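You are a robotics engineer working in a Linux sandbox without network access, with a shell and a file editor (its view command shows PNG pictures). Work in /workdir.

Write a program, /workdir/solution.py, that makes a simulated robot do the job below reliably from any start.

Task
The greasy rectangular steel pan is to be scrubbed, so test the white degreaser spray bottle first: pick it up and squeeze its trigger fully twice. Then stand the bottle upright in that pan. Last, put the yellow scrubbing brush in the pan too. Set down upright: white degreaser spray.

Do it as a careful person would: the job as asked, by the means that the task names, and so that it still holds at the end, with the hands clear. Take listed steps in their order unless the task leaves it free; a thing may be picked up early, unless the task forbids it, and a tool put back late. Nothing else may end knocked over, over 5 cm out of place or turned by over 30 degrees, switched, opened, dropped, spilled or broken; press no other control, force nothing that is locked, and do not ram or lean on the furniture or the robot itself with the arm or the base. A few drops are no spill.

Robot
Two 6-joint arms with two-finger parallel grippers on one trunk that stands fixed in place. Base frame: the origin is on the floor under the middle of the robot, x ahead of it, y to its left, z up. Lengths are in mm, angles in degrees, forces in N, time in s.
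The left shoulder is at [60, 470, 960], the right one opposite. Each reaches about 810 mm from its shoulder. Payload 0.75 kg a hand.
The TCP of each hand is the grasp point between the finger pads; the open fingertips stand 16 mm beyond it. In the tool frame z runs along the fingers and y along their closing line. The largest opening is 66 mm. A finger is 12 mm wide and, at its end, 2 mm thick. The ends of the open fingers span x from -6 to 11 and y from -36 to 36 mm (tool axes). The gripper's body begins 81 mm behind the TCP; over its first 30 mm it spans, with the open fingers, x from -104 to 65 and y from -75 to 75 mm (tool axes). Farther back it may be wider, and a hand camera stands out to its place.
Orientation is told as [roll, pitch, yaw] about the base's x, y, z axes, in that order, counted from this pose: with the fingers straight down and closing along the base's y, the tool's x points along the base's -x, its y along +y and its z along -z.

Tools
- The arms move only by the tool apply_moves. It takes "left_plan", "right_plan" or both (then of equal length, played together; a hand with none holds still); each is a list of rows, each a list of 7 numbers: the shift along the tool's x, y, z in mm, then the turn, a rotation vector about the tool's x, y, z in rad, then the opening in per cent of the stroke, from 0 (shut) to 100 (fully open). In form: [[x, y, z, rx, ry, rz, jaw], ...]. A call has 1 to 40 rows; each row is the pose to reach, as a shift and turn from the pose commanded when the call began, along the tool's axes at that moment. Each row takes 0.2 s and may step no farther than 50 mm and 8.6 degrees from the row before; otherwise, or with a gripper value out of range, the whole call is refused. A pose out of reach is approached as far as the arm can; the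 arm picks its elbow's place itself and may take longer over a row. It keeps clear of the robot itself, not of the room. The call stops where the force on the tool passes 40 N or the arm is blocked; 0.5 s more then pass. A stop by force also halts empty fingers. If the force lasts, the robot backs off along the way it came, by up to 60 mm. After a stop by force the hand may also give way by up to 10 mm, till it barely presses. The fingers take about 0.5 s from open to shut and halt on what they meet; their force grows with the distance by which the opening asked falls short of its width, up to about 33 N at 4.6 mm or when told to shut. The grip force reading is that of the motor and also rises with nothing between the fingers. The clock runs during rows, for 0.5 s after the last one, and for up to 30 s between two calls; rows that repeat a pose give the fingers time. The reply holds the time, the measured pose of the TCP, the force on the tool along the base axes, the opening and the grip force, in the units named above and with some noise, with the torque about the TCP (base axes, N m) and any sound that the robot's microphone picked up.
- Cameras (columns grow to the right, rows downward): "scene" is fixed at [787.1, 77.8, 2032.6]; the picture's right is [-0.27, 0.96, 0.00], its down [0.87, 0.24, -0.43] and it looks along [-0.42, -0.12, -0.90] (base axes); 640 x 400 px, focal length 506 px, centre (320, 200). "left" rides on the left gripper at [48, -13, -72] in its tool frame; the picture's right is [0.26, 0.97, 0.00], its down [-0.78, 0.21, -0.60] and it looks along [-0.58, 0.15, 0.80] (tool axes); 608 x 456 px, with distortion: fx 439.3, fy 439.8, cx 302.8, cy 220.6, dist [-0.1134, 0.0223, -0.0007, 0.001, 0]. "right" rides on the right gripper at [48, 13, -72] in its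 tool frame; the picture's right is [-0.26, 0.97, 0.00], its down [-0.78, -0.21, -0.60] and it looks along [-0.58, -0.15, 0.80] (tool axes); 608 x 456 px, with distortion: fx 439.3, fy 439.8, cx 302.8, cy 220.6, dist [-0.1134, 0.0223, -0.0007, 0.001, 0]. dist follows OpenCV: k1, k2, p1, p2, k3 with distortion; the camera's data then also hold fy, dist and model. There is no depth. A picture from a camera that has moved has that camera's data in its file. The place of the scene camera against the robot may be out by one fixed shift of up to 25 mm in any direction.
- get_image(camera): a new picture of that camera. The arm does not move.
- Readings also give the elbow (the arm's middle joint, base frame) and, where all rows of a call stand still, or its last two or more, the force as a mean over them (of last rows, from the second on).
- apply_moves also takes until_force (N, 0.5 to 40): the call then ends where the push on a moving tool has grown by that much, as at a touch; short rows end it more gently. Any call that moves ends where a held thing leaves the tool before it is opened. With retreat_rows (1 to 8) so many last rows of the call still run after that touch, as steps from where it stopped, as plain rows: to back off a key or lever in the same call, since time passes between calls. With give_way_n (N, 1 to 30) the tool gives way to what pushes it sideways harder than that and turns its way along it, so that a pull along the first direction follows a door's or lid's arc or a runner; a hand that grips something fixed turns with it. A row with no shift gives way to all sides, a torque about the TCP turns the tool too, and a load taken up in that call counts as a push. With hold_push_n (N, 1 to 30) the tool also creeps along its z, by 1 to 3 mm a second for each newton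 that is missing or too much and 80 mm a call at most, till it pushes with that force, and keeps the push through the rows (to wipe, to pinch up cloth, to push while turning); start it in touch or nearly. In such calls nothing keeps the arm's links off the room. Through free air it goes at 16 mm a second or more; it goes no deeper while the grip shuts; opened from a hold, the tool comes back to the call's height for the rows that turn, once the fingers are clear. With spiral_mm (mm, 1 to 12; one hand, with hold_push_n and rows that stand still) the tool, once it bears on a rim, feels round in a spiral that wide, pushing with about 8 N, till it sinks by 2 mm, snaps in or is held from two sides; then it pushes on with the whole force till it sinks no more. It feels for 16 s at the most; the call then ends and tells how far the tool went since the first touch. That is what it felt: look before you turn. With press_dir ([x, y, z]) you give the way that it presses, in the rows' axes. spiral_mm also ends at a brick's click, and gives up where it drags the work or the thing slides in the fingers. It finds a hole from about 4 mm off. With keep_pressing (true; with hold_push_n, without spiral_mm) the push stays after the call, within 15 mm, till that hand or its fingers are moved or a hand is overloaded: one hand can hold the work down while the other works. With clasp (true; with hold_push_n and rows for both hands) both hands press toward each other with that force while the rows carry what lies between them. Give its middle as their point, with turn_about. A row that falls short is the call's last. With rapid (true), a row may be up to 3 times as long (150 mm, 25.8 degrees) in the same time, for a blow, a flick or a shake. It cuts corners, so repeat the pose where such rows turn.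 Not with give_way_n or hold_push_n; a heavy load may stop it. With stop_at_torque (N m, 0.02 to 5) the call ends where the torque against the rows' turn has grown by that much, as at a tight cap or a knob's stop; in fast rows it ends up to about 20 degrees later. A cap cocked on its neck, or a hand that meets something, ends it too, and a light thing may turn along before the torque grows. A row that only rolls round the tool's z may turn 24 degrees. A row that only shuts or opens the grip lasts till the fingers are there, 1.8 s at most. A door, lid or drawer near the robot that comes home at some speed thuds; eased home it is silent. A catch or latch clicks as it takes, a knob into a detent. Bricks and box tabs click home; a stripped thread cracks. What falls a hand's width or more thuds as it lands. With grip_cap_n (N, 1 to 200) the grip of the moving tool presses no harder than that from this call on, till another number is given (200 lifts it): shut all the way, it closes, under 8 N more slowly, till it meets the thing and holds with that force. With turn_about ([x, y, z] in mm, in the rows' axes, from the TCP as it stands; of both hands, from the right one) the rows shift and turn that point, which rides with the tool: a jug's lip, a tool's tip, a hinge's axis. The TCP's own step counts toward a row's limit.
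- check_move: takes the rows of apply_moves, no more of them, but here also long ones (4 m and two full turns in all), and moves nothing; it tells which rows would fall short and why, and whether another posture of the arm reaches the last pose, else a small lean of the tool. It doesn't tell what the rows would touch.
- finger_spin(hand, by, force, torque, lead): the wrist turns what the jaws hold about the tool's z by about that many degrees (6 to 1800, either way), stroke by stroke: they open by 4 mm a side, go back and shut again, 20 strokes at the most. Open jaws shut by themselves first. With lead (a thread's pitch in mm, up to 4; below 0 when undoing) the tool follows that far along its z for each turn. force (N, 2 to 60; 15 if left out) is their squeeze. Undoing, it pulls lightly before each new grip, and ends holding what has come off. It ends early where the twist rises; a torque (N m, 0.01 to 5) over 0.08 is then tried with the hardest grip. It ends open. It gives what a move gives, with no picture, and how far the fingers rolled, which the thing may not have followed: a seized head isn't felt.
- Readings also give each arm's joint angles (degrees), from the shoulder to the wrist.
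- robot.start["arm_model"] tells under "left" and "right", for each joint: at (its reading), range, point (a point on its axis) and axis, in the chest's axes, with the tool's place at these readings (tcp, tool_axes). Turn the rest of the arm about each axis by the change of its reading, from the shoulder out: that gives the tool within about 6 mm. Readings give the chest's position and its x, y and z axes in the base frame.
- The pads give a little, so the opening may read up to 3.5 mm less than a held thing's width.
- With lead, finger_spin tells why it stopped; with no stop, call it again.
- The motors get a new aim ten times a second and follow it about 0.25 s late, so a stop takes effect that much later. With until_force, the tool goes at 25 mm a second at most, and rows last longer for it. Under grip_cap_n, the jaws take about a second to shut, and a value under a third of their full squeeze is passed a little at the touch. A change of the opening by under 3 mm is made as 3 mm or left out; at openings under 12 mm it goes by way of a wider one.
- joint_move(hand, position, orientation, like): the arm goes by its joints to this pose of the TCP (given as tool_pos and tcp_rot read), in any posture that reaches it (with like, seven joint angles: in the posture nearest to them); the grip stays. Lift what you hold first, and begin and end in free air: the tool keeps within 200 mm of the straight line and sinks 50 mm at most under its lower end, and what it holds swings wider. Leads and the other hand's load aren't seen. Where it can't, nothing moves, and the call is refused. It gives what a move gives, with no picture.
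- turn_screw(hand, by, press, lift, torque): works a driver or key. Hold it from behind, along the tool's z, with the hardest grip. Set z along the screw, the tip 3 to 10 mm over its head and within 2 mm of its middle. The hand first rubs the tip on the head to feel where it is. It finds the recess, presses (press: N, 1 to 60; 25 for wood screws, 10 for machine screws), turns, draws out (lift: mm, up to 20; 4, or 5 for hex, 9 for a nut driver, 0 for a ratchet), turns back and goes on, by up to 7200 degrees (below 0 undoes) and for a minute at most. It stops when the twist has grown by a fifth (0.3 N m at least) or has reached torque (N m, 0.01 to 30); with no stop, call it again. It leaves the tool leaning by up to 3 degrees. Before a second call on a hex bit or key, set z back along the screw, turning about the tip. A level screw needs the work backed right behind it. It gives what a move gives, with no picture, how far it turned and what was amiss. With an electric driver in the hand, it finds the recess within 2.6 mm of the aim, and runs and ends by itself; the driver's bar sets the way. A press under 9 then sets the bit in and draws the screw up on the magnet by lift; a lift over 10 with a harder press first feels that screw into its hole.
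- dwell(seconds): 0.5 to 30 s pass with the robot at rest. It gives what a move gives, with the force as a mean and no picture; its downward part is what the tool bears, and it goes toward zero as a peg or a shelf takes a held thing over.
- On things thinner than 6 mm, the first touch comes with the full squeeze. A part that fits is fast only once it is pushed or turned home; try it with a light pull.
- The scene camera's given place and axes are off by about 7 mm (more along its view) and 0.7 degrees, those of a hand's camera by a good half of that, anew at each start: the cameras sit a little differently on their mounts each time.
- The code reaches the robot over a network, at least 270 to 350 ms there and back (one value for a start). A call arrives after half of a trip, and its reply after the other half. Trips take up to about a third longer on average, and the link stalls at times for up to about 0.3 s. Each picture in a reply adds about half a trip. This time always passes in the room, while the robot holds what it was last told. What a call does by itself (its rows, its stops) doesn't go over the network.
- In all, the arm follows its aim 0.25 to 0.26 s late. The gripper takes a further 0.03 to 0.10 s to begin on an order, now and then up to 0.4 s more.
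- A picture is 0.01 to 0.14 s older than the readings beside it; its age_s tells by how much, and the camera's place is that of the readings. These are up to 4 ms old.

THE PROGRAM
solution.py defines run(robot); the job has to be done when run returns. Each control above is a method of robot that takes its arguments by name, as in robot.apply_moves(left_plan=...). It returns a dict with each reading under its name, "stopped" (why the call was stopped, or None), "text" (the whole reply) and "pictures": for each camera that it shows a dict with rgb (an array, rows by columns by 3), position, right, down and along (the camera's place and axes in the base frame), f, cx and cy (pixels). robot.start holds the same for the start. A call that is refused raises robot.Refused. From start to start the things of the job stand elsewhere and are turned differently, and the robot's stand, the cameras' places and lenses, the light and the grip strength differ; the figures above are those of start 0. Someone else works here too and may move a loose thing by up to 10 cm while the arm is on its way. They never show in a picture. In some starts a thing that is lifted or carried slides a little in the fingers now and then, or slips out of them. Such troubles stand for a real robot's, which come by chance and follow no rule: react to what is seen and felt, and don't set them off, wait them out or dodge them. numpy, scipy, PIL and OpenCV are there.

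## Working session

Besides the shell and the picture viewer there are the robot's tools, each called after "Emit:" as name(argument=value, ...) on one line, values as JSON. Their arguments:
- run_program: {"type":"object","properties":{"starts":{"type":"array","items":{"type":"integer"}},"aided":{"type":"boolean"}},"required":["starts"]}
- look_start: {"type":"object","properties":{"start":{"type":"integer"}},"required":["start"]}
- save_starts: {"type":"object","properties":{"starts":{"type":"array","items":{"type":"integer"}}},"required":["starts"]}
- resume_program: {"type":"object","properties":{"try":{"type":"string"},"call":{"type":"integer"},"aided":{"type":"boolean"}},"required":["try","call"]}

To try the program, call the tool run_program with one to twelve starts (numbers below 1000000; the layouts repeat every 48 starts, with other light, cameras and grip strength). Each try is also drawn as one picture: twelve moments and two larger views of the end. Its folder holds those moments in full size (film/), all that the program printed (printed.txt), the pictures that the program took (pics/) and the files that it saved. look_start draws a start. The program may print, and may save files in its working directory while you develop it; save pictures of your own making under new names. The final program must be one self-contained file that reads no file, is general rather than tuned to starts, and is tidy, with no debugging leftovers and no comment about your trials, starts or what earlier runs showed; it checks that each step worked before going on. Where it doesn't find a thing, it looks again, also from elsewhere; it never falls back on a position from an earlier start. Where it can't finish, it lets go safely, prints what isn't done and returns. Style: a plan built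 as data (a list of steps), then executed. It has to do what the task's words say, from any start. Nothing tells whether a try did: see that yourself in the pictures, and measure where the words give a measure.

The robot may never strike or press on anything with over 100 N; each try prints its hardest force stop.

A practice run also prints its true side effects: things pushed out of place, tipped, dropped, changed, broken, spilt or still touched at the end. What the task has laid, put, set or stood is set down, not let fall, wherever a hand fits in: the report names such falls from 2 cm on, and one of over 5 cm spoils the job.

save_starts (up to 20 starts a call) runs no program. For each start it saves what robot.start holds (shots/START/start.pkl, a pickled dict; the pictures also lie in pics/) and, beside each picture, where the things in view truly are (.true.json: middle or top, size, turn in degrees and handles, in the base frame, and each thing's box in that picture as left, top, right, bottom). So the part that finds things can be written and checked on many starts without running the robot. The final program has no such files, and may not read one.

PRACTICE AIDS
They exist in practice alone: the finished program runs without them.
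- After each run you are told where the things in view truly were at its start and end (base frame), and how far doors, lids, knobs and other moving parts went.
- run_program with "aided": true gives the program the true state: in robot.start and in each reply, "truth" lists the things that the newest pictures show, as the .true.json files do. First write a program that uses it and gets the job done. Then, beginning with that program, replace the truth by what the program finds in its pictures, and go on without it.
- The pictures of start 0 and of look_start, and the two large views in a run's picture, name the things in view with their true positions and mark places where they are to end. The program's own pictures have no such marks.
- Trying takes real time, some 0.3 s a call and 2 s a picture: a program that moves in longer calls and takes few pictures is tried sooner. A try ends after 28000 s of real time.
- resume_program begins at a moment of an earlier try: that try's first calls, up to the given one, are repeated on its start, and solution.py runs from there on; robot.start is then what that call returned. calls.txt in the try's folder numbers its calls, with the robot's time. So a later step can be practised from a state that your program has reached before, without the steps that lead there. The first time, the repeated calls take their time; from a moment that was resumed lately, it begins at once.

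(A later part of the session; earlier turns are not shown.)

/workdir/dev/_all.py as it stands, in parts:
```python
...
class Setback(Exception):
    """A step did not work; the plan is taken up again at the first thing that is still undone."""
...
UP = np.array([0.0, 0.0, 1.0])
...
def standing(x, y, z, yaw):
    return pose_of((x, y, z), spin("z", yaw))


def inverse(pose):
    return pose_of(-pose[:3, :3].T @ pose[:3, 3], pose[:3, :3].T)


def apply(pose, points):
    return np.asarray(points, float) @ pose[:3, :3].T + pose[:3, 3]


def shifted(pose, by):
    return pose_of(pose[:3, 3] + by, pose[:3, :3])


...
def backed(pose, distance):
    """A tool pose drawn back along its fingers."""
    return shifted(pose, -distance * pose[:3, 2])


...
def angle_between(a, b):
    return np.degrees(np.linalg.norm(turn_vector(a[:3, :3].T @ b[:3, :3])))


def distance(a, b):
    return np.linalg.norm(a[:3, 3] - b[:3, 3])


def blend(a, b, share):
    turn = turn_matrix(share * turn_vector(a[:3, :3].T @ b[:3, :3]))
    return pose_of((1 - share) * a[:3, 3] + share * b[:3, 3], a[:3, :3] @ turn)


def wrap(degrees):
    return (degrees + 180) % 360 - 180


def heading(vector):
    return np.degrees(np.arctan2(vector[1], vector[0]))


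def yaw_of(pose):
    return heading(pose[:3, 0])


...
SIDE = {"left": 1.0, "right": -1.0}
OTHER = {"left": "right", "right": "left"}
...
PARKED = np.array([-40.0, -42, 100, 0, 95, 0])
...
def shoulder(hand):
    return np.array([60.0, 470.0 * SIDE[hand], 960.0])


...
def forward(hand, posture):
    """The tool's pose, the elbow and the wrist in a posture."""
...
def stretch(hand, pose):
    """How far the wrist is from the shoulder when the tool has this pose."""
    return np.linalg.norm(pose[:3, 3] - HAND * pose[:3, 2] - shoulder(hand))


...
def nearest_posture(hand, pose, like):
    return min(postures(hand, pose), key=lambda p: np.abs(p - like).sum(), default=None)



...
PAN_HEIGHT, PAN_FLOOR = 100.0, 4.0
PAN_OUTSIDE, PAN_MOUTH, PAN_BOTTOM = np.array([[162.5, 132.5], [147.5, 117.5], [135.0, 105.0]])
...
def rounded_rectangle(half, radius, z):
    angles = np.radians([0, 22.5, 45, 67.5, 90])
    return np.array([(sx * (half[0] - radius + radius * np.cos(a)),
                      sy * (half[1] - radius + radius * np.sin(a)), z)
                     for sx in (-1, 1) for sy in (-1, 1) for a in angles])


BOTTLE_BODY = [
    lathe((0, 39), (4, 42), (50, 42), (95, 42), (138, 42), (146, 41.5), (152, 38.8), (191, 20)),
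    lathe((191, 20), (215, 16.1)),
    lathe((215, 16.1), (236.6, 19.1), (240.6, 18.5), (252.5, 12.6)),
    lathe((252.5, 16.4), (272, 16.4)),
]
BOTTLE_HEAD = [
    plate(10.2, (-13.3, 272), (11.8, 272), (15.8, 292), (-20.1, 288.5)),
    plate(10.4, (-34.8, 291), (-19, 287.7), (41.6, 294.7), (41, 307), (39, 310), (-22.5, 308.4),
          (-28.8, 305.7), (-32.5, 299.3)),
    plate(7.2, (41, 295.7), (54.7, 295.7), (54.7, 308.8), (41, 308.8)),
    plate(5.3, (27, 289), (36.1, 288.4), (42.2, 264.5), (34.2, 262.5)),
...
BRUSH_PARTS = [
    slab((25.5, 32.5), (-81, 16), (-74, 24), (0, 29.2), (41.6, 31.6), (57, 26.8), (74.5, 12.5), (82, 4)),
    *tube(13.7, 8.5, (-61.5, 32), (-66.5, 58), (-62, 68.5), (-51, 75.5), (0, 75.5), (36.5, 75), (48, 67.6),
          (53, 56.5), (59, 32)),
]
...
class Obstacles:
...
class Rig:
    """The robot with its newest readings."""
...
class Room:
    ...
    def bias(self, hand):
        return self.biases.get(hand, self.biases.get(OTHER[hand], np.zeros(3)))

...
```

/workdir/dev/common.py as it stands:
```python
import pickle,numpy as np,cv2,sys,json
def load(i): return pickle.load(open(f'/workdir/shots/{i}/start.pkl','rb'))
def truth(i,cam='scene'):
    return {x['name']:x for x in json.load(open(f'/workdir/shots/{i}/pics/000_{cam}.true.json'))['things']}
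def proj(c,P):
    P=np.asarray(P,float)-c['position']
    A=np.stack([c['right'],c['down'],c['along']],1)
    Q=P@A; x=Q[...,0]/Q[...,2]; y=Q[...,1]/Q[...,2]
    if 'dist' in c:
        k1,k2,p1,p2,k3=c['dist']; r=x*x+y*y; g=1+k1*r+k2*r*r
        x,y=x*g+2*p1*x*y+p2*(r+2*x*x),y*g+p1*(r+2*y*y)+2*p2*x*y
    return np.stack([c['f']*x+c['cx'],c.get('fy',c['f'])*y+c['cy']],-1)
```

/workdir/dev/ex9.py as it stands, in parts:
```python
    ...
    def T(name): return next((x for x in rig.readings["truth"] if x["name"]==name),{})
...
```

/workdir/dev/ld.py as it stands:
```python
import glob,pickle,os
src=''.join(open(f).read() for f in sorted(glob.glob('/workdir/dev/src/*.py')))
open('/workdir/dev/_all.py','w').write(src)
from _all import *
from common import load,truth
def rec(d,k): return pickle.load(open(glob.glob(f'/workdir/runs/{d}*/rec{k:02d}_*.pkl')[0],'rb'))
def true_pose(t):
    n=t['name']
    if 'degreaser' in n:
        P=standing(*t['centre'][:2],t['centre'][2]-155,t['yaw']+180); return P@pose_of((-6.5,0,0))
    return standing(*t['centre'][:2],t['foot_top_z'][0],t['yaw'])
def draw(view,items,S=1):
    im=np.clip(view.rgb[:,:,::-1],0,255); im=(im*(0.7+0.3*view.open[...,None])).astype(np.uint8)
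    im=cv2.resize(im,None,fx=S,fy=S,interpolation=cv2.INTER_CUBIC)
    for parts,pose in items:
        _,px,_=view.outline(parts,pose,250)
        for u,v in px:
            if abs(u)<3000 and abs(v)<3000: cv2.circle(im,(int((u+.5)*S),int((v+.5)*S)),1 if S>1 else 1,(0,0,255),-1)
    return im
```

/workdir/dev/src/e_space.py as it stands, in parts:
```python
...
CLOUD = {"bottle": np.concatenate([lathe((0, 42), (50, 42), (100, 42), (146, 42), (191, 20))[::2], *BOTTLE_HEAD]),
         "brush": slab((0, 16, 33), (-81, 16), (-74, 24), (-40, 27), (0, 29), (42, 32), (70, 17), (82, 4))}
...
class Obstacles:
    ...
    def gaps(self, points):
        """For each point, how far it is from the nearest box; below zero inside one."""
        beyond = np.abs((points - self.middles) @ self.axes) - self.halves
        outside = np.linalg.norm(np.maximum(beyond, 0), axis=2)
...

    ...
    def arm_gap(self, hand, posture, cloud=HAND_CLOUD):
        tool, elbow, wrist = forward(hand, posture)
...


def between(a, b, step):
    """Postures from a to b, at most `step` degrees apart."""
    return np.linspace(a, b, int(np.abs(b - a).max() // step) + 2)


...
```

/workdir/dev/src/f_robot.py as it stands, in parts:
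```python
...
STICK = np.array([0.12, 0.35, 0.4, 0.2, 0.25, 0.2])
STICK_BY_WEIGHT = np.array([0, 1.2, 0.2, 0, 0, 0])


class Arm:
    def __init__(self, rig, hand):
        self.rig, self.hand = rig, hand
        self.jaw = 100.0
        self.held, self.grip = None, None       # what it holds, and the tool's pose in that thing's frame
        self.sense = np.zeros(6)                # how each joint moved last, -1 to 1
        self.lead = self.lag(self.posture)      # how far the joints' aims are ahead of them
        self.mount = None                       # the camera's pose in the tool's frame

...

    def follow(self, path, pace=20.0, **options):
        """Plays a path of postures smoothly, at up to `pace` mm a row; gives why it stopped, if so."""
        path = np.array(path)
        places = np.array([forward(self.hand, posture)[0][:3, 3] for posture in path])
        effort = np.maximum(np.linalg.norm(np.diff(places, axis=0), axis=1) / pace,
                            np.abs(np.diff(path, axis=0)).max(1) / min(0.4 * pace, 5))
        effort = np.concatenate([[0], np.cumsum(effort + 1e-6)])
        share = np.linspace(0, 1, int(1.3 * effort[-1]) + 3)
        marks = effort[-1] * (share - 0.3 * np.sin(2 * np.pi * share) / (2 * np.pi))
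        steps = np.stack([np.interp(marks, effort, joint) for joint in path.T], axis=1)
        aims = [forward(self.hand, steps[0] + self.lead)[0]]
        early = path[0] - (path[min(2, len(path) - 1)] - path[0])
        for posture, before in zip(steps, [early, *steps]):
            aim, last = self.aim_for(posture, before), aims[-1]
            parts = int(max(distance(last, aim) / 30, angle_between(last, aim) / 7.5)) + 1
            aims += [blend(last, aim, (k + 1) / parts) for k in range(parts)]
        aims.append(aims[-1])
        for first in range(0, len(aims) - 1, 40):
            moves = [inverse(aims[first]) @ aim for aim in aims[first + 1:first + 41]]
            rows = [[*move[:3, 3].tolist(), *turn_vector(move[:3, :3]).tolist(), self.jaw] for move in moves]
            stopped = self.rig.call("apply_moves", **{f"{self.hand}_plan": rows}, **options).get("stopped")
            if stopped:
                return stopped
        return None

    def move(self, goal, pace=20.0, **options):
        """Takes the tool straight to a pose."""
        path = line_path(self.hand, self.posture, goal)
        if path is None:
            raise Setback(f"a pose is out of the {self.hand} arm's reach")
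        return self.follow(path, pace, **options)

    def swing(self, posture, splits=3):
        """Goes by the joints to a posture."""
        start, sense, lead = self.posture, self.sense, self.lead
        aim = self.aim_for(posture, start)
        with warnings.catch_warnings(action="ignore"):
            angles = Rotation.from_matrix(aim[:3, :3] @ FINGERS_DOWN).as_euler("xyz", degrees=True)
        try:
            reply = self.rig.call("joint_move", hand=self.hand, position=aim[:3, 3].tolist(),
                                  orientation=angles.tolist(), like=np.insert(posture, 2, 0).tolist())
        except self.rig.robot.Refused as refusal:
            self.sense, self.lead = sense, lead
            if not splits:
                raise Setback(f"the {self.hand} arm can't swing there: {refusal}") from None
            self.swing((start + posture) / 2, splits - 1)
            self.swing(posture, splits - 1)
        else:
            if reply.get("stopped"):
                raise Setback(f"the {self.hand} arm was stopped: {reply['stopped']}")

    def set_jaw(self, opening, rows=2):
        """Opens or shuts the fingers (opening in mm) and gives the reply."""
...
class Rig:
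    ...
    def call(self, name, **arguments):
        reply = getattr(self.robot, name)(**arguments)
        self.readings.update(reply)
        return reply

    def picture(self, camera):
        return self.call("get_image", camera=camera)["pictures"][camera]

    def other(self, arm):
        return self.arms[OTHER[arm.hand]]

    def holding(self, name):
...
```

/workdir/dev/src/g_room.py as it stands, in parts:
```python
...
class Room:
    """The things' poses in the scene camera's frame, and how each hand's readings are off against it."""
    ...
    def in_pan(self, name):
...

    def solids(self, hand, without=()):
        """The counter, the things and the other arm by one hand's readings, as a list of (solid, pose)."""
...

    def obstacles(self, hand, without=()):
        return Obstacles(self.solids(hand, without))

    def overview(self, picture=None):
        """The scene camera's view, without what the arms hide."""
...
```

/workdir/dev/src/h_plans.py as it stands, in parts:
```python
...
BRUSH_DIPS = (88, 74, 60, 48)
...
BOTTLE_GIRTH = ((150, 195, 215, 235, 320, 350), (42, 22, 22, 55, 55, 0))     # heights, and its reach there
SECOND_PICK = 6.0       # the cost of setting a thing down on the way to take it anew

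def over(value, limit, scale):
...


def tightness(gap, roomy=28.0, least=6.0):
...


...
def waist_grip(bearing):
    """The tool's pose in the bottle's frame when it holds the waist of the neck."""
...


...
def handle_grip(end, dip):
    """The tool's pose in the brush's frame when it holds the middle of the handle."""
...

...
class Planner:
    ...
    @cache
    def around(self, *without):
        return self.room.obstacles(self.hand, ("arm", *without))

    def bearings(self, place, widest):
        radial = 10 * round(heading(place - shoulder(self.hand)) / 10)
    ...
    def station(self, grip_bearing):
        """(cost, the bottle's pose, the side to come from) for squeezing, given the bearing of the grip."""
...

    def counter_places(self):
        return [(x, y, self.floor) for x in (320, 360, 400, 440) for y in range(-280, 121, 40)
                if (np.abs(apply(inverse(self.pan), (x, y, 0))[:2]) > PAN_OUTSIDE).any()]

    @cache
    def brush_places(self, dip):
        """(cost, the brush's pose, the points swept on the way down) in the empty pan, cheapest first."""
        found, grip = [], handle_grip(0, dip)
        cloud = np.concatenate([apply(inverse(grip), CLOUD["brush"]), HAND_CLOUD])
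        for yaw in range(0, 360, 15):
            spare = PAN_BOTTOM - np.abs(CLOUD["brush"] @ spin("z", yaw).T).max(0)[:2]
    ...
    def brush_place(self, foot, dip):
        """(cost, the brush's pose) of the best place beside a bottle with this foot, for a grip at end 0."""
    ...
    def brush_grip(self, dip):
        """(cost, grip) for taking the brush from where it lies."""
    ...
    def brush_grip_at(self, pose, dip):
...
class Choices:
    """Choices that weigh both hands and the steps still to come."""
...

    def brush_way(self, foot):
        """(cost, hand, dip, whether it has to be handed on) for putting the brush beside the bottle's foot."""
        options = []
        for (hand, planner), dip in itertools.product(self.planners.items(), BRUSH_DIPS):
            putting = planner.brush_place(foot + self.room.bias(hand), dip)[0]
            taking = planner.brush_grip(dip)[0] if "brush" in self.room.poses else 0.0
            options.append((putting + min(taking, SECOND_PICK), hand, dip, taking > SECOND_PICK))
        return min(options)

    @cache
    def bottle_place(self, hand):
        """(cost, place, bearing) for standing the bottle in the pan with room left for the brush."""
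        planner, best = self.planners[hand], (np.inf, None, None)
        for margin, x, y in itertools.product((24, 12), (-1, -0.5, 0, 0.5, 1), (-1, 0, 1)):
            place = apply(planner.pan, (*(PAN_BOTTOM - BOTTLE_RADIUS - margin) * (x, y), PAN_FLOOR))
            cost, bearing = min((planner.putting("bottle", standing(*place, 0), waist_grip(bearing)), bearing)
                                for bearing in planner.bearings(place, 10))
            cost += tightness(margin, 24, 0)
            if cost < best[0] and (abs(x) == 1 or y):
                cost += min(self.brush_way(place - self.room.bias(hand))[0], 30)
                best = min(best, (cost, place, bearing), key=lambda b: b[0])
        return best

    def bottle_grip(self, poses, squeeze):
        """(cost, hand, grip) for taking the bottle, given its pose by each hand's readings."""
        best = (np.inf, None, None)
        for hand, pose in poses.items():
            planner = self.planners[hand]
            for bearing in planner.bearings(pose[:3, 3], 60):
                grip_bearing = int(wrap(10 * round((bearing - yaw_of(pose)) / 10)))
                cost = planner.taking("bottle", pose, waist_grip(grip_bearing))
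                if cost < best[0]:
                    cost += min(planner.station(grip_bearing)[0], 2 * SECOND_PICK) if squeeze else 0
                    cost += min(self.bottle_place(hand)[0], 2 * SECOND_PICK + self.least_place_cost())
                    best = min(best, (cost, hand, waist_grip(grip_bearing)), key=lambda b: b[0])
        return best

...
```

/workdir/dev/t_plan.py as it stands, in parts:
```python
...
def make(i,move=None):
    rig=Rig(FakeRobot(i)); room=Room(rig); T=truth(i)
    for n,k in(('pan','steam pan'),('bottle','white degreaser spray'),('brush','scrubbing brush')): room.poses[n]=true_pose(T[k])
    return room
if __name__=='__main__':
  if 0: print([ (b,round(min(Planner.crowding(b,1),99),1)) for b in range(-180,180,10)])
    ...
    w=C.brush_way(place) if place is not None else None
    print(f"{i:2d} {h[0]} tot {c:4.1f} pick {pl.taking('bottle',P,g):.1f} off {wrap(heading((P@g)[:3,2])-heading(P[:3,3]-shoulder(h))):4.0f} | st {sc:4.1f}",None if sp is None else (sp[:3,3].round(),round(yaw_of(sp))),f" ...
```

```bash
cd /workdir/dev; python - <<'EOF'
import re
s=open('src/e_space.py').read()
i=s.index('def between(')
s=s[:i]+'''def joint_path(hand, start, goal):
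    """The postures on the way when all joints turn evenly from one posture to another."""
    return list(np.linspace(start, goal, int(np.abs(goal - start).max() // 3) + 2))


def line_path(hand, start, goal):
    """The postures that take the tool straight from a posture to a pose; None if out of reach."""
    origin, path = forward(hand, start)[0], [start]
    count = int(max(distance(origin, goal) / 10, angle_between(origin, goal) / 2)) + 1
    for share in np.arange(1, count + 1) / count:
        posture = nearest_posture(hand, blend(origin, goal, share), path[-1])
        if posture is None or np.abs(posture - path[-1]).max() > 60:
            return None
        path.append(posture)
    return path


def level_path(hand, start, goal):
    """From posture to posture with the tool on a straight line, so that a load keeps its tilt."""
    return line_path(hand, start, forward(hand, goal)[0])


def free_route(hand, start, goal, fields, cloud, join, roomy):
    """The legs of a way between two postures that keeps `roomy` mm from all obstacles, or the roomiest found.

    Near its ends the way may be as close to something as these are."""
    ends = [(forward(hand, posture)[0], [field.arm_gap(hand, posture, cloud) for field in fields])
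            for posture in (start, goal)]

    def shortfall(leg, enough):
        worst = 0.0
        for posture in leg:
            tool = forward(hand, posture)[0]
            for k, field in enumerate(fields):
                wanted = min(roomy, *(gaps[k] - 4 + 0.15 * distance(tool, end) for end, gaps in ends))
                worst = max(worst, wanted - field.arm_gap(hand, posture, cloud))
            if worst >= enough:
                break
        return worst

    def stops_near(posture):
        tool = forward(hand, posture)[0]
        stops = [nearest_posture(hand, shifted(backed(tool, back), up * UP), posture)
                 for up, back in ((50, 0), (100, 0), (60, 80), (200, 60), (200, 160))]
        return [stop for stop in stops if stop is not None]

    leaving, arriving = stops_near(start), stops_near(goal)
    folded = [np.array([posture[0], *PARKED[1:]]) for posture in (start, goal)]
    routes = [[]] + [[stop] for stop in arriving + leaving] + [[a, b] for a in leaving for b in arriving]
    if join is joint_path:
        routes += [folded[:1], folded[1:], folded] + [[a, *folded, b] for a in leaving for b in arriving]
    least, best = np.inf, None
    for stops in routes:
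        legs, worst = [[start]], 0.0
        for stop in [*stops, goal]:
            legs.append(join(hand, legs[-1][-1], stop))
            worst = np.inf if legs[-1] is None else max(worst, shortfall(legs[-1], least))
            if worst >= least:
                break
        else:
            least, best = worst - 2, legs[1:]
            if least <= 0:
                break
    if least > 0.7 * roomy:
        raise Setback(f"the {hand} arm finds no free way")
    return best

'''
open('src/e_space.py','w').write(s)

s=open('src/f_robot.py').read()
s=s.replace('''        self.sense = np.zeros(6) ''','''        self.way_out = []                       # the poses that take the hand back out from a thing
        self.sense = np.zeros(6) ''')
s=s.replace('''    def follow(self, path, pace=20.0, **options):
        """Plays a path of postures smoothly, at up to `pace` mm a row; gives why it stopped, if so."""''','''    def follow(self, path, pace):
        """Plays a path of postures smoothly, at up to `pace` mm a row."""''')
s=s.replace('''            stopped = self.rig.call("apply_moves", **{f"{self.hand}_plan": rows}, **options).get("stopped")
            if stopped:
                return stopped
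        return None

    def move(self, goal, pace=20.0, **options):
        """Takes the tool straight to a pose."""
        path = line_path(self.hand, self.posture, goal)
        if path is None:
            raise Setback(f"a pose is out of the {self.hand} arm's reach")
        return self.follow(path, pace, **options)
''','''            self.rig.call("apply_moves", **{f"{self.hand}_plan": rows})

    def move(self, *goals, pace=20.0):
        """Takes the tool straight from pose to pose."""
        path = [self.posture]
        for goal in goals:
            leg = line_path(self.hand, path[-1], goal)
            if leg is None:
                raise Setback(f"a pose is out of the {self.hand} arm's reach")
            path += leg[1:]
        self.follow(path, pace)

    def settle(self, goal, within, pace=20.0):
        """Moves to a pose, and again while the joints' friction leaves the tool too far from it."""
        for _ in range(3):
            self.move(goal, pace=pace)
            if distance(self.pose, goal) <= within:
                break
''')
s=s.replace('''            reply = self.rig.call("joint_move", hand=self.hand, position=aim[:3, 3].tolist(),
                                  orientation=angles.tolist(), like=np.insert(posture, 2, 0).tolist())''','''            self.rig.call("joint_move", hand=self.hand, position=aim[:3, 3].tolist(),
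                          orientation=angles.tolist(), like=np.insert(posture, 2, 0).tolist())''')
s=s.replace('''        else:
            if reply.get("stopped"):
                raise Setback(f"the {self.hand} arm was stopped: {reply['stopped']}")
''','')
s=s.replace('''        self.readings.update(reply)
        return reply
''','''        self.readings.update(reply)
        for arm in self.arms.values():
            if arm.held and arm.opening < EMPTY_OPENING:
                lost, arm.held = arm.held, None
                raise Setback(f"the {lost} slipped out of the {arm.hand} hand")
        if reply.get("stopped"):
            raise Setback(f"a move was stopped: {reply['stopped']}")
        return reply
''')
s=s.replace('''STICK_BY_WEIGHT = np.array([0, 1.2, 0.2, 0, 0, 0])
''','''STICK_BY_WEIGHT = np.array([0, 1.2, 0.2, 0, 0, 0])
EMPTY_OPENING = 12.0
''')
open('src/f_robot.py','w').write(s)

s=open('src/h_plans.py').read()
s=s.replace('''    def brush_way(self, foot):
        """(cost, hand, dip, whether it has to be handed on) for putting the brush beside the bottle's foot."""
        options = []
        for (hand, planner), dip in itertools.product(self.planners.items(), BRUSH_DIPS):
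            putting = planner.brush_place(foot + self.room.bias(hand), dip)[0]
            taking = planner.brush_grip(dip)[0] if "brush" in self.room.poses else 0.0
            options.append((putting + min(taking, SECOND_PICK), hand, dip, taking > SECOND_PICK))
        return min(options)
''','''    def for_other(self, hand, pose):
        """A pose by one hand's readings, told by the other's."""
        return shifted(pose, self.room.bias(OTHER[hand]) - self.room.bias(hand))

    @cache
    def brush_stop(self, hand, dip, next_dip):
        """(cost, pose) for laying the brush on the counter, held at end 0, for the other hand to take."""
        giver, taker, best = self.planners[hand], self.planners[OTHER[hand]], (np.inf, None)
        for place in giver.counter_places():
            between = heading(place - shoulder(hand)) + SIDE[hand] * np.array([0, 20, 40, 60, 80, -20])
            for yaw in 15 * np.round(between / 15):
                pose = standing(*place, yaw)
                handed = self.for_other(hand, pose)
                if (stretch(hand, pose @ handle_grip(0, dip)) < 590
                        and min(stretch(taker.hand, handed @ handle_grip(end, next_dip)) for end in (0, 180)) < 590):
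                    cost = giver.room_for("brush", pose)
                    if cost < best[0]:
                        cost += giver.putting("brush", pose, handle_grip(0, dip))
                    if cost < best[0]:
                        best = min(best, (cost + taker.brush_grip_at(handed, next_dip)[0], pose), key=lambda b: b[0])
        return best

    @cache
    def brush_fetch(self, hand, dip):
        """(cost, the hand that takes it first, that grip) for getting the brush into a hand at this dip."""
        if "brush" not in self.room.poses:
            return 0.0, hand, None
        cost, grip = self.planners[hand].brush_grip(dip)
        best = (cost, hand, grip)
        for first_dip in BRUSH_DIPS[:3]:
            cost, grip = self.planners[OTHER[hand]].brush_grip(first_dip)
            if cost + SECOND_PICK < best[0]:
                cost += SECOND_PICK + self.brush_stop(OTHER[hand], first_dip, dip)[0]
                best = min(best, (cost, OTHER[hand], grip), key=lambda b: b[0])
        return best

    def brush_way(self, foot):
        """(cost, the hand that puts it, its dip) for getting the brush into the pan beside the bottle's foot."""
        options = sorted((planner.brush_place(foot + self.room.bias(hand), dip)[0], hand, dip)
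                         for hand, planner in self.planners.items() for dip in BRUSH_DIPS)
        best = (np.inf, None, None)
        for cost, hand, dip in options:
            if cost < best[0]:
                best = min(best, (cost + self.brush_fetch(hand, dip)[0], hand, dip), key=lambda b: b[0])
        return best
''')
s=s.replace('''    def counter_places(self):
        return [(x, y, self.floor) for x in (320, 360, 400, 440) for y in range(-280, 121, 40)
                if (np.abs(apply(inverse(self.pan), (x, y, 0))[:2]) > PAN_OUTSIDE).any()]
''','''    def counter_places(self):
        return [np.array([x, y, self.floor]) for x in (320, 350, 390, 440) for y in range(-280, 121, 30)
                if (np.abs(apply(inverse(self.pan), (x, y, 0))[:2]) > PAN_OUTSIDE).any()]

    def room_for(self, name, pose):
        """The cost of a place on the counter by its nearness to the other things and to the front edge."""
        foot = CLOUD[name][CLOUD[name][:, 2] <= PAN_HEIGHT]
        gap = min(self.around(name, "counter").gap(foot, shifted(pose, up * UP)) for up in (0, 60))
        return tightness(gap, 35, 12) + over(-apply(pose, foot)[:, 0].min(), -280, 20)
''')
s=s.replace('SECOND_PICK = 6.0 ','SECOND_PICK = 3.0 ')
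open('src/h_plans.py','w').write(s)
s=open('t_plan.py').read()
s=s.replace('(round(float(w[0]),1),w[1][0],w[2],bool(w[3]))','(round(float(w[0]),1),w[1],w[2],w[1] and (C.brush_fetch(w[1],w[2])[1][0],round(float(C.brush_fetch(w[1],w[2])[0]),1)))').replace("sp[:3,3].round()","*sp[:3,3].astype(int).tolist()")
open('t_plan.py','w').write(s)
EOF
sed -i 's/min(planner.station(grip_bearing)\[0\], 2 \* SECOND_PICK)/min(planner.station(grip_bearing)[0], 3 * SECOND_PICK)/; s/min(self.bottle_place(hand)\[0\], 2 \* SECOND_PICK + /min(self.bottle_place(hand)[0], 3 * SECOND_PICK + /' src/h_plans.py
time python t_plan.py "range(48)" | cut -d'|' -f1,3
```

```text
 0 r tot 12.5 pick 0.3 off  -23 | put 10.8 (8.3, 'right', 74, ('r', 5.8)) 2.4s
 1 r tot  9.1 pick 0.6 off  -33 | put  7.9 (6.4, 'left', 48, ('r', 4.0)) 2.2s
 2 l tot  7.2 pick 0.1 off   25 | put  6.7 (5.1, 'left', 74, ('r', 4.1)) 2.7s
 3 r tot 33.4 pick 1.8 off  -65 | put 30.0 (inf, None, None, None) 2.4s
 4 r tot  8.6 pick 1.3 off   63 | put  6.0 (5.5, 'right', 60, ('r', 0.0)) 2.6s
 5 l tot  6.0 pick 0.1 off   -9 | put  5.6 (4.1, 'left', 48, ('l', 1.7)) 2.7s
 6 r tot  4.2 pick 0.7 off  -24 | put  2.7 (2.6, 'right', 74, ('r', 0.8)) 1.7s
 7 r tot  7.1 pick 1.4 off   54 | put  4.5 (2.9, 'left', 48, ('l', 0.5)) 2.0s
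 8 r tot 14.6 pick 0.6 off   31 | put 10.6 (9.0, 'left', 60, ('r', 4.4)) 2.3s
 9 r tot  9.0 pick 1.2 off   43 | put  4.6 (2.9, 'left', 48, ('l', 0.5)) 2.2s
10 r tot  8.5 pick 0.0 off  -11 | put  8.2 (6.6, 'left', 48, ('r', 3.8)) 2.3s
11 r tot 12.3 pick 0.1 off   23 | put 10.7 (9.1, 'left', 60, ('r', 5.4)) 2.3s
12 r tot 11.0 pick 0.3 off   26 | put  8.4 (6.6, 'right', 60, ('r', 0.0)) 2.4s
13 r tot 13.9 pick 1.4 off  -63 | put  7.1 (5.4, 'right', 60, ('r', 0.1)) 2.3s
14 r tot  5.9 pick 1.0 off   36 | put  3.5 (1.9, 'right', 74, ('r', 0.0)) 2.6s
15 r tot 10.0 pick 0.1 off   20 | put  8.3 (6.8, 'left', 48, ('r', 4.0)) 2.2s
16 r tot  7.7 pick 0.2 off   25 | put  4.2 (2.5, 'right', 74, ('r', 0.0)) 2.2s
17 r tot 12.0 pick 1.5 off   65 | put  7.2 (5.0, 'right', 74, ('r', 0.0)) 2.3s
18 r tot 12.0 pick 0.2 off   20 | put 11.3 (7.1, 'right', 60, ('r', 0.0)) 2.3s
19 r tot 12.7 pick 1.4 off  -53 | put 10.6 (7.4, 'left', 48, ('r', 5.0)) 2.3s
20 r tot  8.6 pick 0.0 off  -17 | put  7.1 (5.2, 'right', 60, ('r', 0.0)) 2.1s
21 r tot 19.8 pick 0.1 off  -18 | put 10.8 (7.2, 'right', 60, ('r', 0.0)) 1.8s
22 r tot  5.1 pick 1.0 off   33 | put  3.3 (1.7, 'right', 88, ('r', 0.9)) 2.9s
23 r tot 16.4 pick 1.2 off   38 | put 14.0 (12.4, 'left', 60, ('r', 9.2)) 2.3s
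24 r tot  7.7 pick 1.0 off  -56 | put  5.4 (3.5, 'left', 48, ('l', 1.1)) 2.3s
25 l tot  7.3 pick 2.7 off   -7 | put  4.2 (2.6, 'right', 60, ('r', 0.0)) 2.5s
26 r tot  8.9 pick 1.2 off   62 | put  4.4 (2.5, 'right', 74, ('r', 0.0)) 2.2s
27 r tot 10.5 pick 1.1 off   59 | put  6.8 (5.4, 'right', 60, ('r', 0.1)) 2.4s
28 r tot  7.2 pick 0.0 off  -10 | put  6.9 (5.0, 'left', 74, ('r', 4.0)) 2.4s
29 r tot  9.6 pick 0.1 off   20 | put  7.1 (4.7, 'right', 60, ('r', 0.0)) 1.8s
30 r tot  9.1 pick 0.0 off   19 | put  6.7 (5.2, 'right', 60, ('r', 0.0)) 2.4s
31 r tot  7.6 pick 0.7 off   21 | put  6.2 (4.5, 'right', 60, ('r', 0.0)) 2.5s
32 r tot 19.9 pick 0.7 off   24 | put 18.9 (14.5, 'left', 60, ('r', 4.0)) 2.0s
33 r tot  7.7 pick 0.0 off   11 | put  7.4 (5.9, 'left', 74, ('r', 4.4)) 2.6s
34 r tot  8.0 pick 0.4 off   36 | put  7.1 (5.5, 'left', 74, ('r', 4.4)) 2.7s
35 r tot 15.9 pick 0.0 off   -2 | put  6.9 (4.8, 'right', 60, ('r', 0.1)) 1.6s
36 r tot 18.4 pick 0.2 off   14 | put 15.1 (13.5, 'left', 60, ('r', 8.6)) 1.7s
37 r tot 19.4 pick 1.1 off  -52 | put  9.2 (6.6, 'right', 60, ('r', 1.0)) 2.5s
38 r tot  8.5 pick 0.0 off  -14 | put  8.2 (6.6, 'left', 48, ('r', 3.8)) 2.3s
39 r tot  8.7 pick 1.3 off   61 | put  4.6 (3.1, 'right', 48, ('r', 0.1)) 2.0s
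40 r tot  4.4 pick 0.3 off   22 | put  2.8 (2.4, 'right', 74, ('r', 0.0)) 2.6s
41 l tot  3.7 pick 0.1 off   21 | put  3.2 (1.6, 'left', 74, ('l', 0.6)) 1.7s
42 r tot  6.8 pick 1.8 off   64 | put  2.3 (2.3, 'right', 74, ('r', 0.0)) 2.8s
43 r tot  7.7 pick 0.8 off   41 | put  5.8 (4.1, 'right', 60, ('r', 0.0)) 2.4s
44 r tot 10.8 pick 0.0 off   -2 | put 10.6 (9.0, 'left', 60, ('r', 4.4)) 2.2s
45 r tot 12.8 pick 0.0 off  -13 | put 11.7 (10.2, 'left', 60, ('r', 5.5)) 2.0s
46 r tot  6.5 pick 0.9 off  -28 | put  5.3 (5.2, 'right', 60, ('r', 0.0)) 2.6s
47 r tot  6.9 pick 0.5 off   17 | put  5.0 (2.9, 'right', 74, ('r', 0.0)) 2.4s
real	1m50.719s
user	1m49.110s
sys	0m0.969s
```

```bash
cd /workdir/dev; cat > t_top.py <<'EOF'
from t_plan import *
def top(i,extra=[]):
    im=np.full((330,520,3),255,np.uint8); T=truth(i); room=make(i)
    px=lambda p:(int(260+p[1]*0.4),int((p[0]-30)*0.4))
    for h in SIDE:
        cv2.circle(im,px(shoulder(h)),5,(0,0,0),-1); cv2.circle(im,px(shoulder(h)),int(565*.4),(200,200,200),1); cv2.circle(im,px(shoulder(h)),int(670*.4),(230,200,200),1)
    for n,t in T.items():
        if 'size' in t and 'centre' in t and n not in('steam pan','white degreaser spray','scrubbing brush'):
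            P=standing(*t['centre'][:2],0,t.get('yaw',0) or 0); s=np.array(t['size'][:2])/2
            cv2.polylines(im,[np.array([px(apply(P,(a*s[0],b*s[1],0))) for a,b in((1,1),(1,-1),(-1,-1),(-1,1))])],True,(0,160,0),1)
    for n,P in list(room.poses.items())+extra:
        pts={'pan':[rounded_rectangle(PAN_OUTSIDE,30,0),rounded_rectangle(PAN_BOTTOM,20,0)],'bottle':[BOTTLE_BODY[0],np.concatenate(BOTTLE_HEAD)],'brush':[BRUSH_PARTS[0]]}[n]
        for p in pts: cv2.polylines(im,[cv2.convexHull(np.array([px(q) for q in apply(P,p)]))],True,{'pan':(90,90,90),'bottle':(255,0,0),'brush':(0,140,255)}[n],1)
    cv2.putText(im,str(i),(250,20),0,.6,(0,0,0),1); return im
if __name__=='__main__':
    ims=[top(i) for i in eval(sys.argv[1])]
    cv2.imwrite('h.png',np.vstack([np.hstack(ims[k:k+2]) for k in range(0,len(ims),2)]))
EOF
rm -f h.png; python t_top.py "[3,23,32,36,45,11]"
```

```text
(no output)
```

View /workdir/dev/h.png

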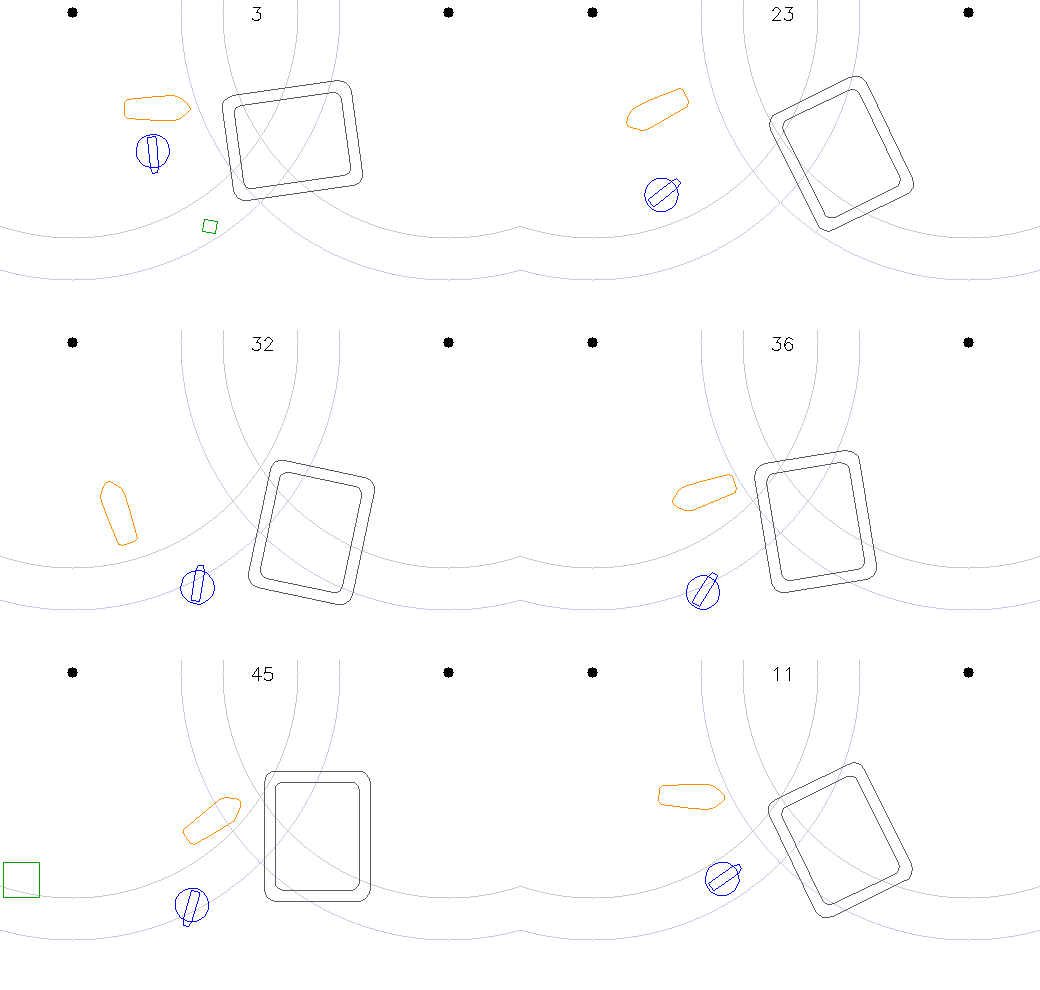

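```bash
cd /workdir/dev; python - <<'EOF'
s=open('src/h_plans.py').read()
s=s.replace('''    @cache
    def around(self, *without):
        return self.room.obstacles(self.hand, ("arm", *without))
''','''    @cache
    def around(self, name, *without):
        """What is in the way of handling a thing; by the brush's turn the bottle has left the counter."""
        gone = () if self.room.in_pan("bottle") else ("bottle",)
        return Obstacles(self.room.solids(self.hand, ("arm", name, *gone, *without)))
''')
s=s.replace('''    @cache
    def bottle_place(self, hand):''','''    @cache
    def bottle_place(self, hand):''')
i=s.index('    def bottle_grip(self')
s=s[:i]+'''    def bottle_use(self, hand, grip_bearing, squeeze):
        """The cost of what is still to be done with the bottle in this grip."""
        return (self.planners[hand].station(grip_bearing)[0] if squeeze else 0.0) + self.bottle_place(hand)[0]

    def bottle_grip(self, poses, squeeze):
        """(cost, hand, grip) for taking the bottle, given its pose by each hand's readings."""
        anew = 2 * SECOND_PICK + min(self.bottle_place(hand)[0] for hand in SIDE)
        best = (np.inf, None, None)
        for hand, pose in poses.items():
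            planner = self.planners[hand]
            for bearing in planner.bearings(pose[:3, 3], 60):
                grip_bearing = int(wrap(10 * round((bearing - yaw_of(pose)) / 10)))
                cost = planner.taking("bottle", pose, waist_grip(grip_bearing))
                if cost < best[0]:
                    cost += min(self.bottle_use(hand, grip_bearing, squeeze), anew)
                    best = min(best, (cost, hand, waist_grip(grip_bearing)), key=lambda b: b[0])
        return best

    def bottle_stop(self, hand, grip, squeeze):
        """(cost, pose) for standing the held bottle on the counter so that it is best taken anew."""
        planner, options = self.planners[hand], []
        for place in planner.counter_places()[::2]:
            for bearing in planner.bearings(place, 60)[::3]:
                pose = standing(*place, bearing - heading(grip[:3, 2]))
                options.append((planner.room_for("bottle", pose) + planner.putting("bottle", pose, grip), pose))
        least = min(self.bottle_place(hand)[0] for hand in SIDE)
        best = (np.inf, None)
        for cost, pose in sorted(options, key=lambda option: option[0])[:60]:
            if cost + least + 1 < best[0]:
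                cost += SECOND_PICK + self.bottle_grip({hand: pose, OTHER[hand]: self.for_other(hand, pose)}, squeeze)[0]
                best = min(best, (cost, pose), key=lambda b: b[0])
        return best

'''
open('src/h_plans.py','w').write(s)
s=open('src/g_room.py').read()
s=s.replace('''    def obstacles(self, hand, without=()):
        return Obstacles(self.solids(hand, without))

''','')
open('src/g_room.py','w').write(s)
EOF
cat > t_plan.py <<'EOF'
from ld import *
import time,sys
np.set_printoptions(suppress=True,precision=1,linewidth=200)
class FakeRobot:
    def __init__(s,i): s.start=load(i)
def make(i):
    rig=Rig(FakeRobot(i)); room=Room(rig); T=truth(i)
    for n,k in(('pan','steam pan'),('bottle','white degreaser spray'),('brush','scrubbing brush')): room.poses[n]=true_pose(T[k])
    return room
if __name__=='__main__':
  for i in eval(sys.argv[1]):
    room=make(i); t0=time.time(); C=Choices(room); P=room.poses['bottle']
    c,h,g=C.bottle_grip({h:P for h in SIDE},True); gb=int(round(heading(g[:3,2]))); use=C.bottle_use(h,gb,True); extra=''
    if use>2*SECOND_PICK+min(C.bottle_place(x)[0] for x in SIDE):
        c2,P2=C.bottle_stop(h,g,True); extra=f"REGRIP {h[0]} use {use:.1f} -> {c2:.1f} at {P2[:2,3]}"
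        c,h,g=C.bottle_grip({h:P2 for h in SIDE},True); gb=int(round(heading(g[:3,2])))
    pl=C.planners[h]; sc,sp,side=pl.station(gb); bc,place,bear=C.bottle_place(h)
    w=C.brush_way(place); f=C.brush_fetch(w[1],w[2])
    print(f"{i:2d} {h[0]} tot {c:4.1f} st {sc:3.1f} put {bc-w[0]:.1f} brush {w[0]-f[0]:.1f} {w[1][0]}{w[2]} fetch {f[1][0]} {f[0]:.1f} {time.time()-t0:.0f}s",extra)
EOF
time python t_plan.py "range(48)"
```

```text
 0 r tot 12.5 st 1.4 put 2.5 brush 2.5 r74 fetch r 5.8 2s 
 1 r tot  9.1 st 0.6 put 1.6 brush 2.4 l48 fetch r 4.0 2s 
 2 l tot  6.5 st 0.3 put 1.6 brush 1.1 l74 fetch r 3.4 3s 
 3 r tot  6.8 st 1.7 put 1.0 brush 2.4 r74 fetch r 0.0 2s 
 4 r tot  8.6 st 1.3 put 0.5 brush 5.5 r60 fetch r 0.0 2s 
 5 l tot  6.0 st 0.3 put 1.6 brush 2.4 l48 fetch l 1.7 3s 
 6 r tot  3.9 st 0.8 put 0.0 brush 1.9 r74 fetch r 0.5 2s 
 7 r tot  7.1 st 1.3 put 1.6 brush 2.4 l48 fetch l 0.5 2s 
 8 l tot 13.5 st 3.4 put 1.6 brush 2.4 l48 fetch r 4.0 4s REGRIP r use inf -> 17.7 at [ 320. -220.]
 9 r tot  9.0 st 3.1 put 1.7 brush 2.4 l48 fetch l 0.5 2s 
10 r tot  8.5 st 0.3 put 1.6 brush 2.7 l48 fetch r 3.8 2s 
11 r tot 12.3 st 1.5 put 1.6 brush 3.7 l60 fetch r 5.4 2s 
12 r tot 11.0 st 2.4 put 1.8 brush 6.6 r60 fetch r 0.0 2s 
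13 l tot  5.8 st 0.2 put 0.0 brush 5.4 r60 fetch r 0.1 4s REGRIP r use inf -> 8.9 at [ 390. -100.]
14 r tot  5.9 st 1.4 put 1.7 brush 1.9 r74 fetch r 0.0 3s 
15 r tot 10.0 st 1.6 put 1.6 brush 2.8 l48 fetch r 4.0 2s 
16 r tot  7.7 st 3.4 put 1.6 brush 2.5 r74 fetch r 0.0 2s 
17 r tot 12.0 st 3.4 put 2.2 brush 5.0 r74 fetch r 0.0 2s 
18 r tot 12.0 st 0.6 put 4.2 brush 7.1 r60 fetch r 0.0 2s 
19 r tot 12.7 st 0.8 put 3.2 brush 2.4 l48 fetch r 5.0 2s 
20 r tot  8.6 st 1.5 put 1.9 brush 5.2 r60 fetch r 0.0 2s 
21 l tot  6.5 st 0.3 put 0.0 brush 6.0 r60 fetch r 0.0 4s REGRIP r use inf -> 9.8 at [ 350. -160.]
22 r tot  4.2 st 0.8 put 1.6 brush 0.8 r88 fetch r 0.0 3s 
23 l tot  7.9 st 0.3 put 0.0 brush 7.5 r60 fetch r 0.2 4s REGRIP r use inf -> 11.1 at [ 390. -100.]
24 r tot  7.7 st 1.3 put 1.9 brush 2.4 l48 fetch l 1.1 2s 
25 l tot  7.3 st 0.4 put 1.6 brush 2.6 r60 fetch r 0.0 3s 
26 r tot  8.9 st 3.4 put 1.8 brush 2.5 r74 fetch r 0.0 2s 
27 r tot 10.5 st 2.6 put 1.4 brush 5.3 r60 fetch r 0.1 2s 
28 r tot  7.2 st 0.2 put 1.9 brush 1.1 l74 fetch r 4.0 2s 
29 r tot  9.6 st 2.3 put 2.4 brush 4.7 r60 fetch r 0.0 2s 
30 r tot  9.1 st 2.4 put 1.6 brush 5.2 r60 fetch r 0.0 2s 
31 r tot  7.6 st 0.7 put 1.7 brush 4.5 r60 fetch r 0.0 2s 
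32 l tot  8.0 st 0.2 put 1.6 brush 2.4 l48 fetch r 3.8 4s REGRIP r use inf -> 11.1 at [ 320. -100.]
33 r tot  7.7 st 0.3 put 1.6 brush 1.4 l74 fetch r 4.4 3s 
34 r tot  8.0 st 0.5 put 1.6 brush 1.1 l74 fetch r 4.4 3s 
35 l tot  6.6 st 1.3 put 0.0 brush 4.9 r60 fetch r 0.1 3s REGRIP r use inf -> 10.9 at [ 350. -160.]
36 l tot  8.0 st 0.5 put 0.0 brush 7.4 r60 fetch r 0.0 3s REGRIP r use inf -> 12.2 at [ 320. -160.]
37 l tot  7.0 st 0.3 put 0.0 brush 5.7 r60 fetch r 1.0 5s REGRIP r use inf -> 10.1 at [ 320. -100.]
38 r tot  8.5 st 0.3 put 1.6 brush 2.8 l48 fetch r 3.8 2s 
39 r tot  6.4 st 2.7 put 0.5 brush 1.9 r74 fetch r 0.0 2s 
40 r tot  4.4 st 1.4 put 0.4 brush 2.4 r74 fetch r 0.0 3s 
41 l tot  3.7 st 0.5 put 1.6 brush 1.0 l74 fetch l 0.6 2s 
42 r tot  6.7 st 2.6 put 0.0 brush 2.3 r74 fetch r 0.0 3s 
43 r tot  7.7 st 1.1 put 1.7 brush 4.1 r60 fetch r 0.0 2s 
44 r tot 10.8 st 0.3 put 1.6 brush 4.6 l60 fetch r 4.4 2s 
45 r tot 12.8 st 1.0 put 1.6 brush 4.7 l60 fetch r 5.5 2s 
46 r tot  6.5 st 0.3 put 0.1 brush 5.1 r60 fetch r 0.0 2s 
47 r tot  6.9 st 1.5 put 2.1 brush 2.9 r74 fetch r 0.0 2s 
real	2m3.666s
user	2m1.614s
sys	0m1.156s
```

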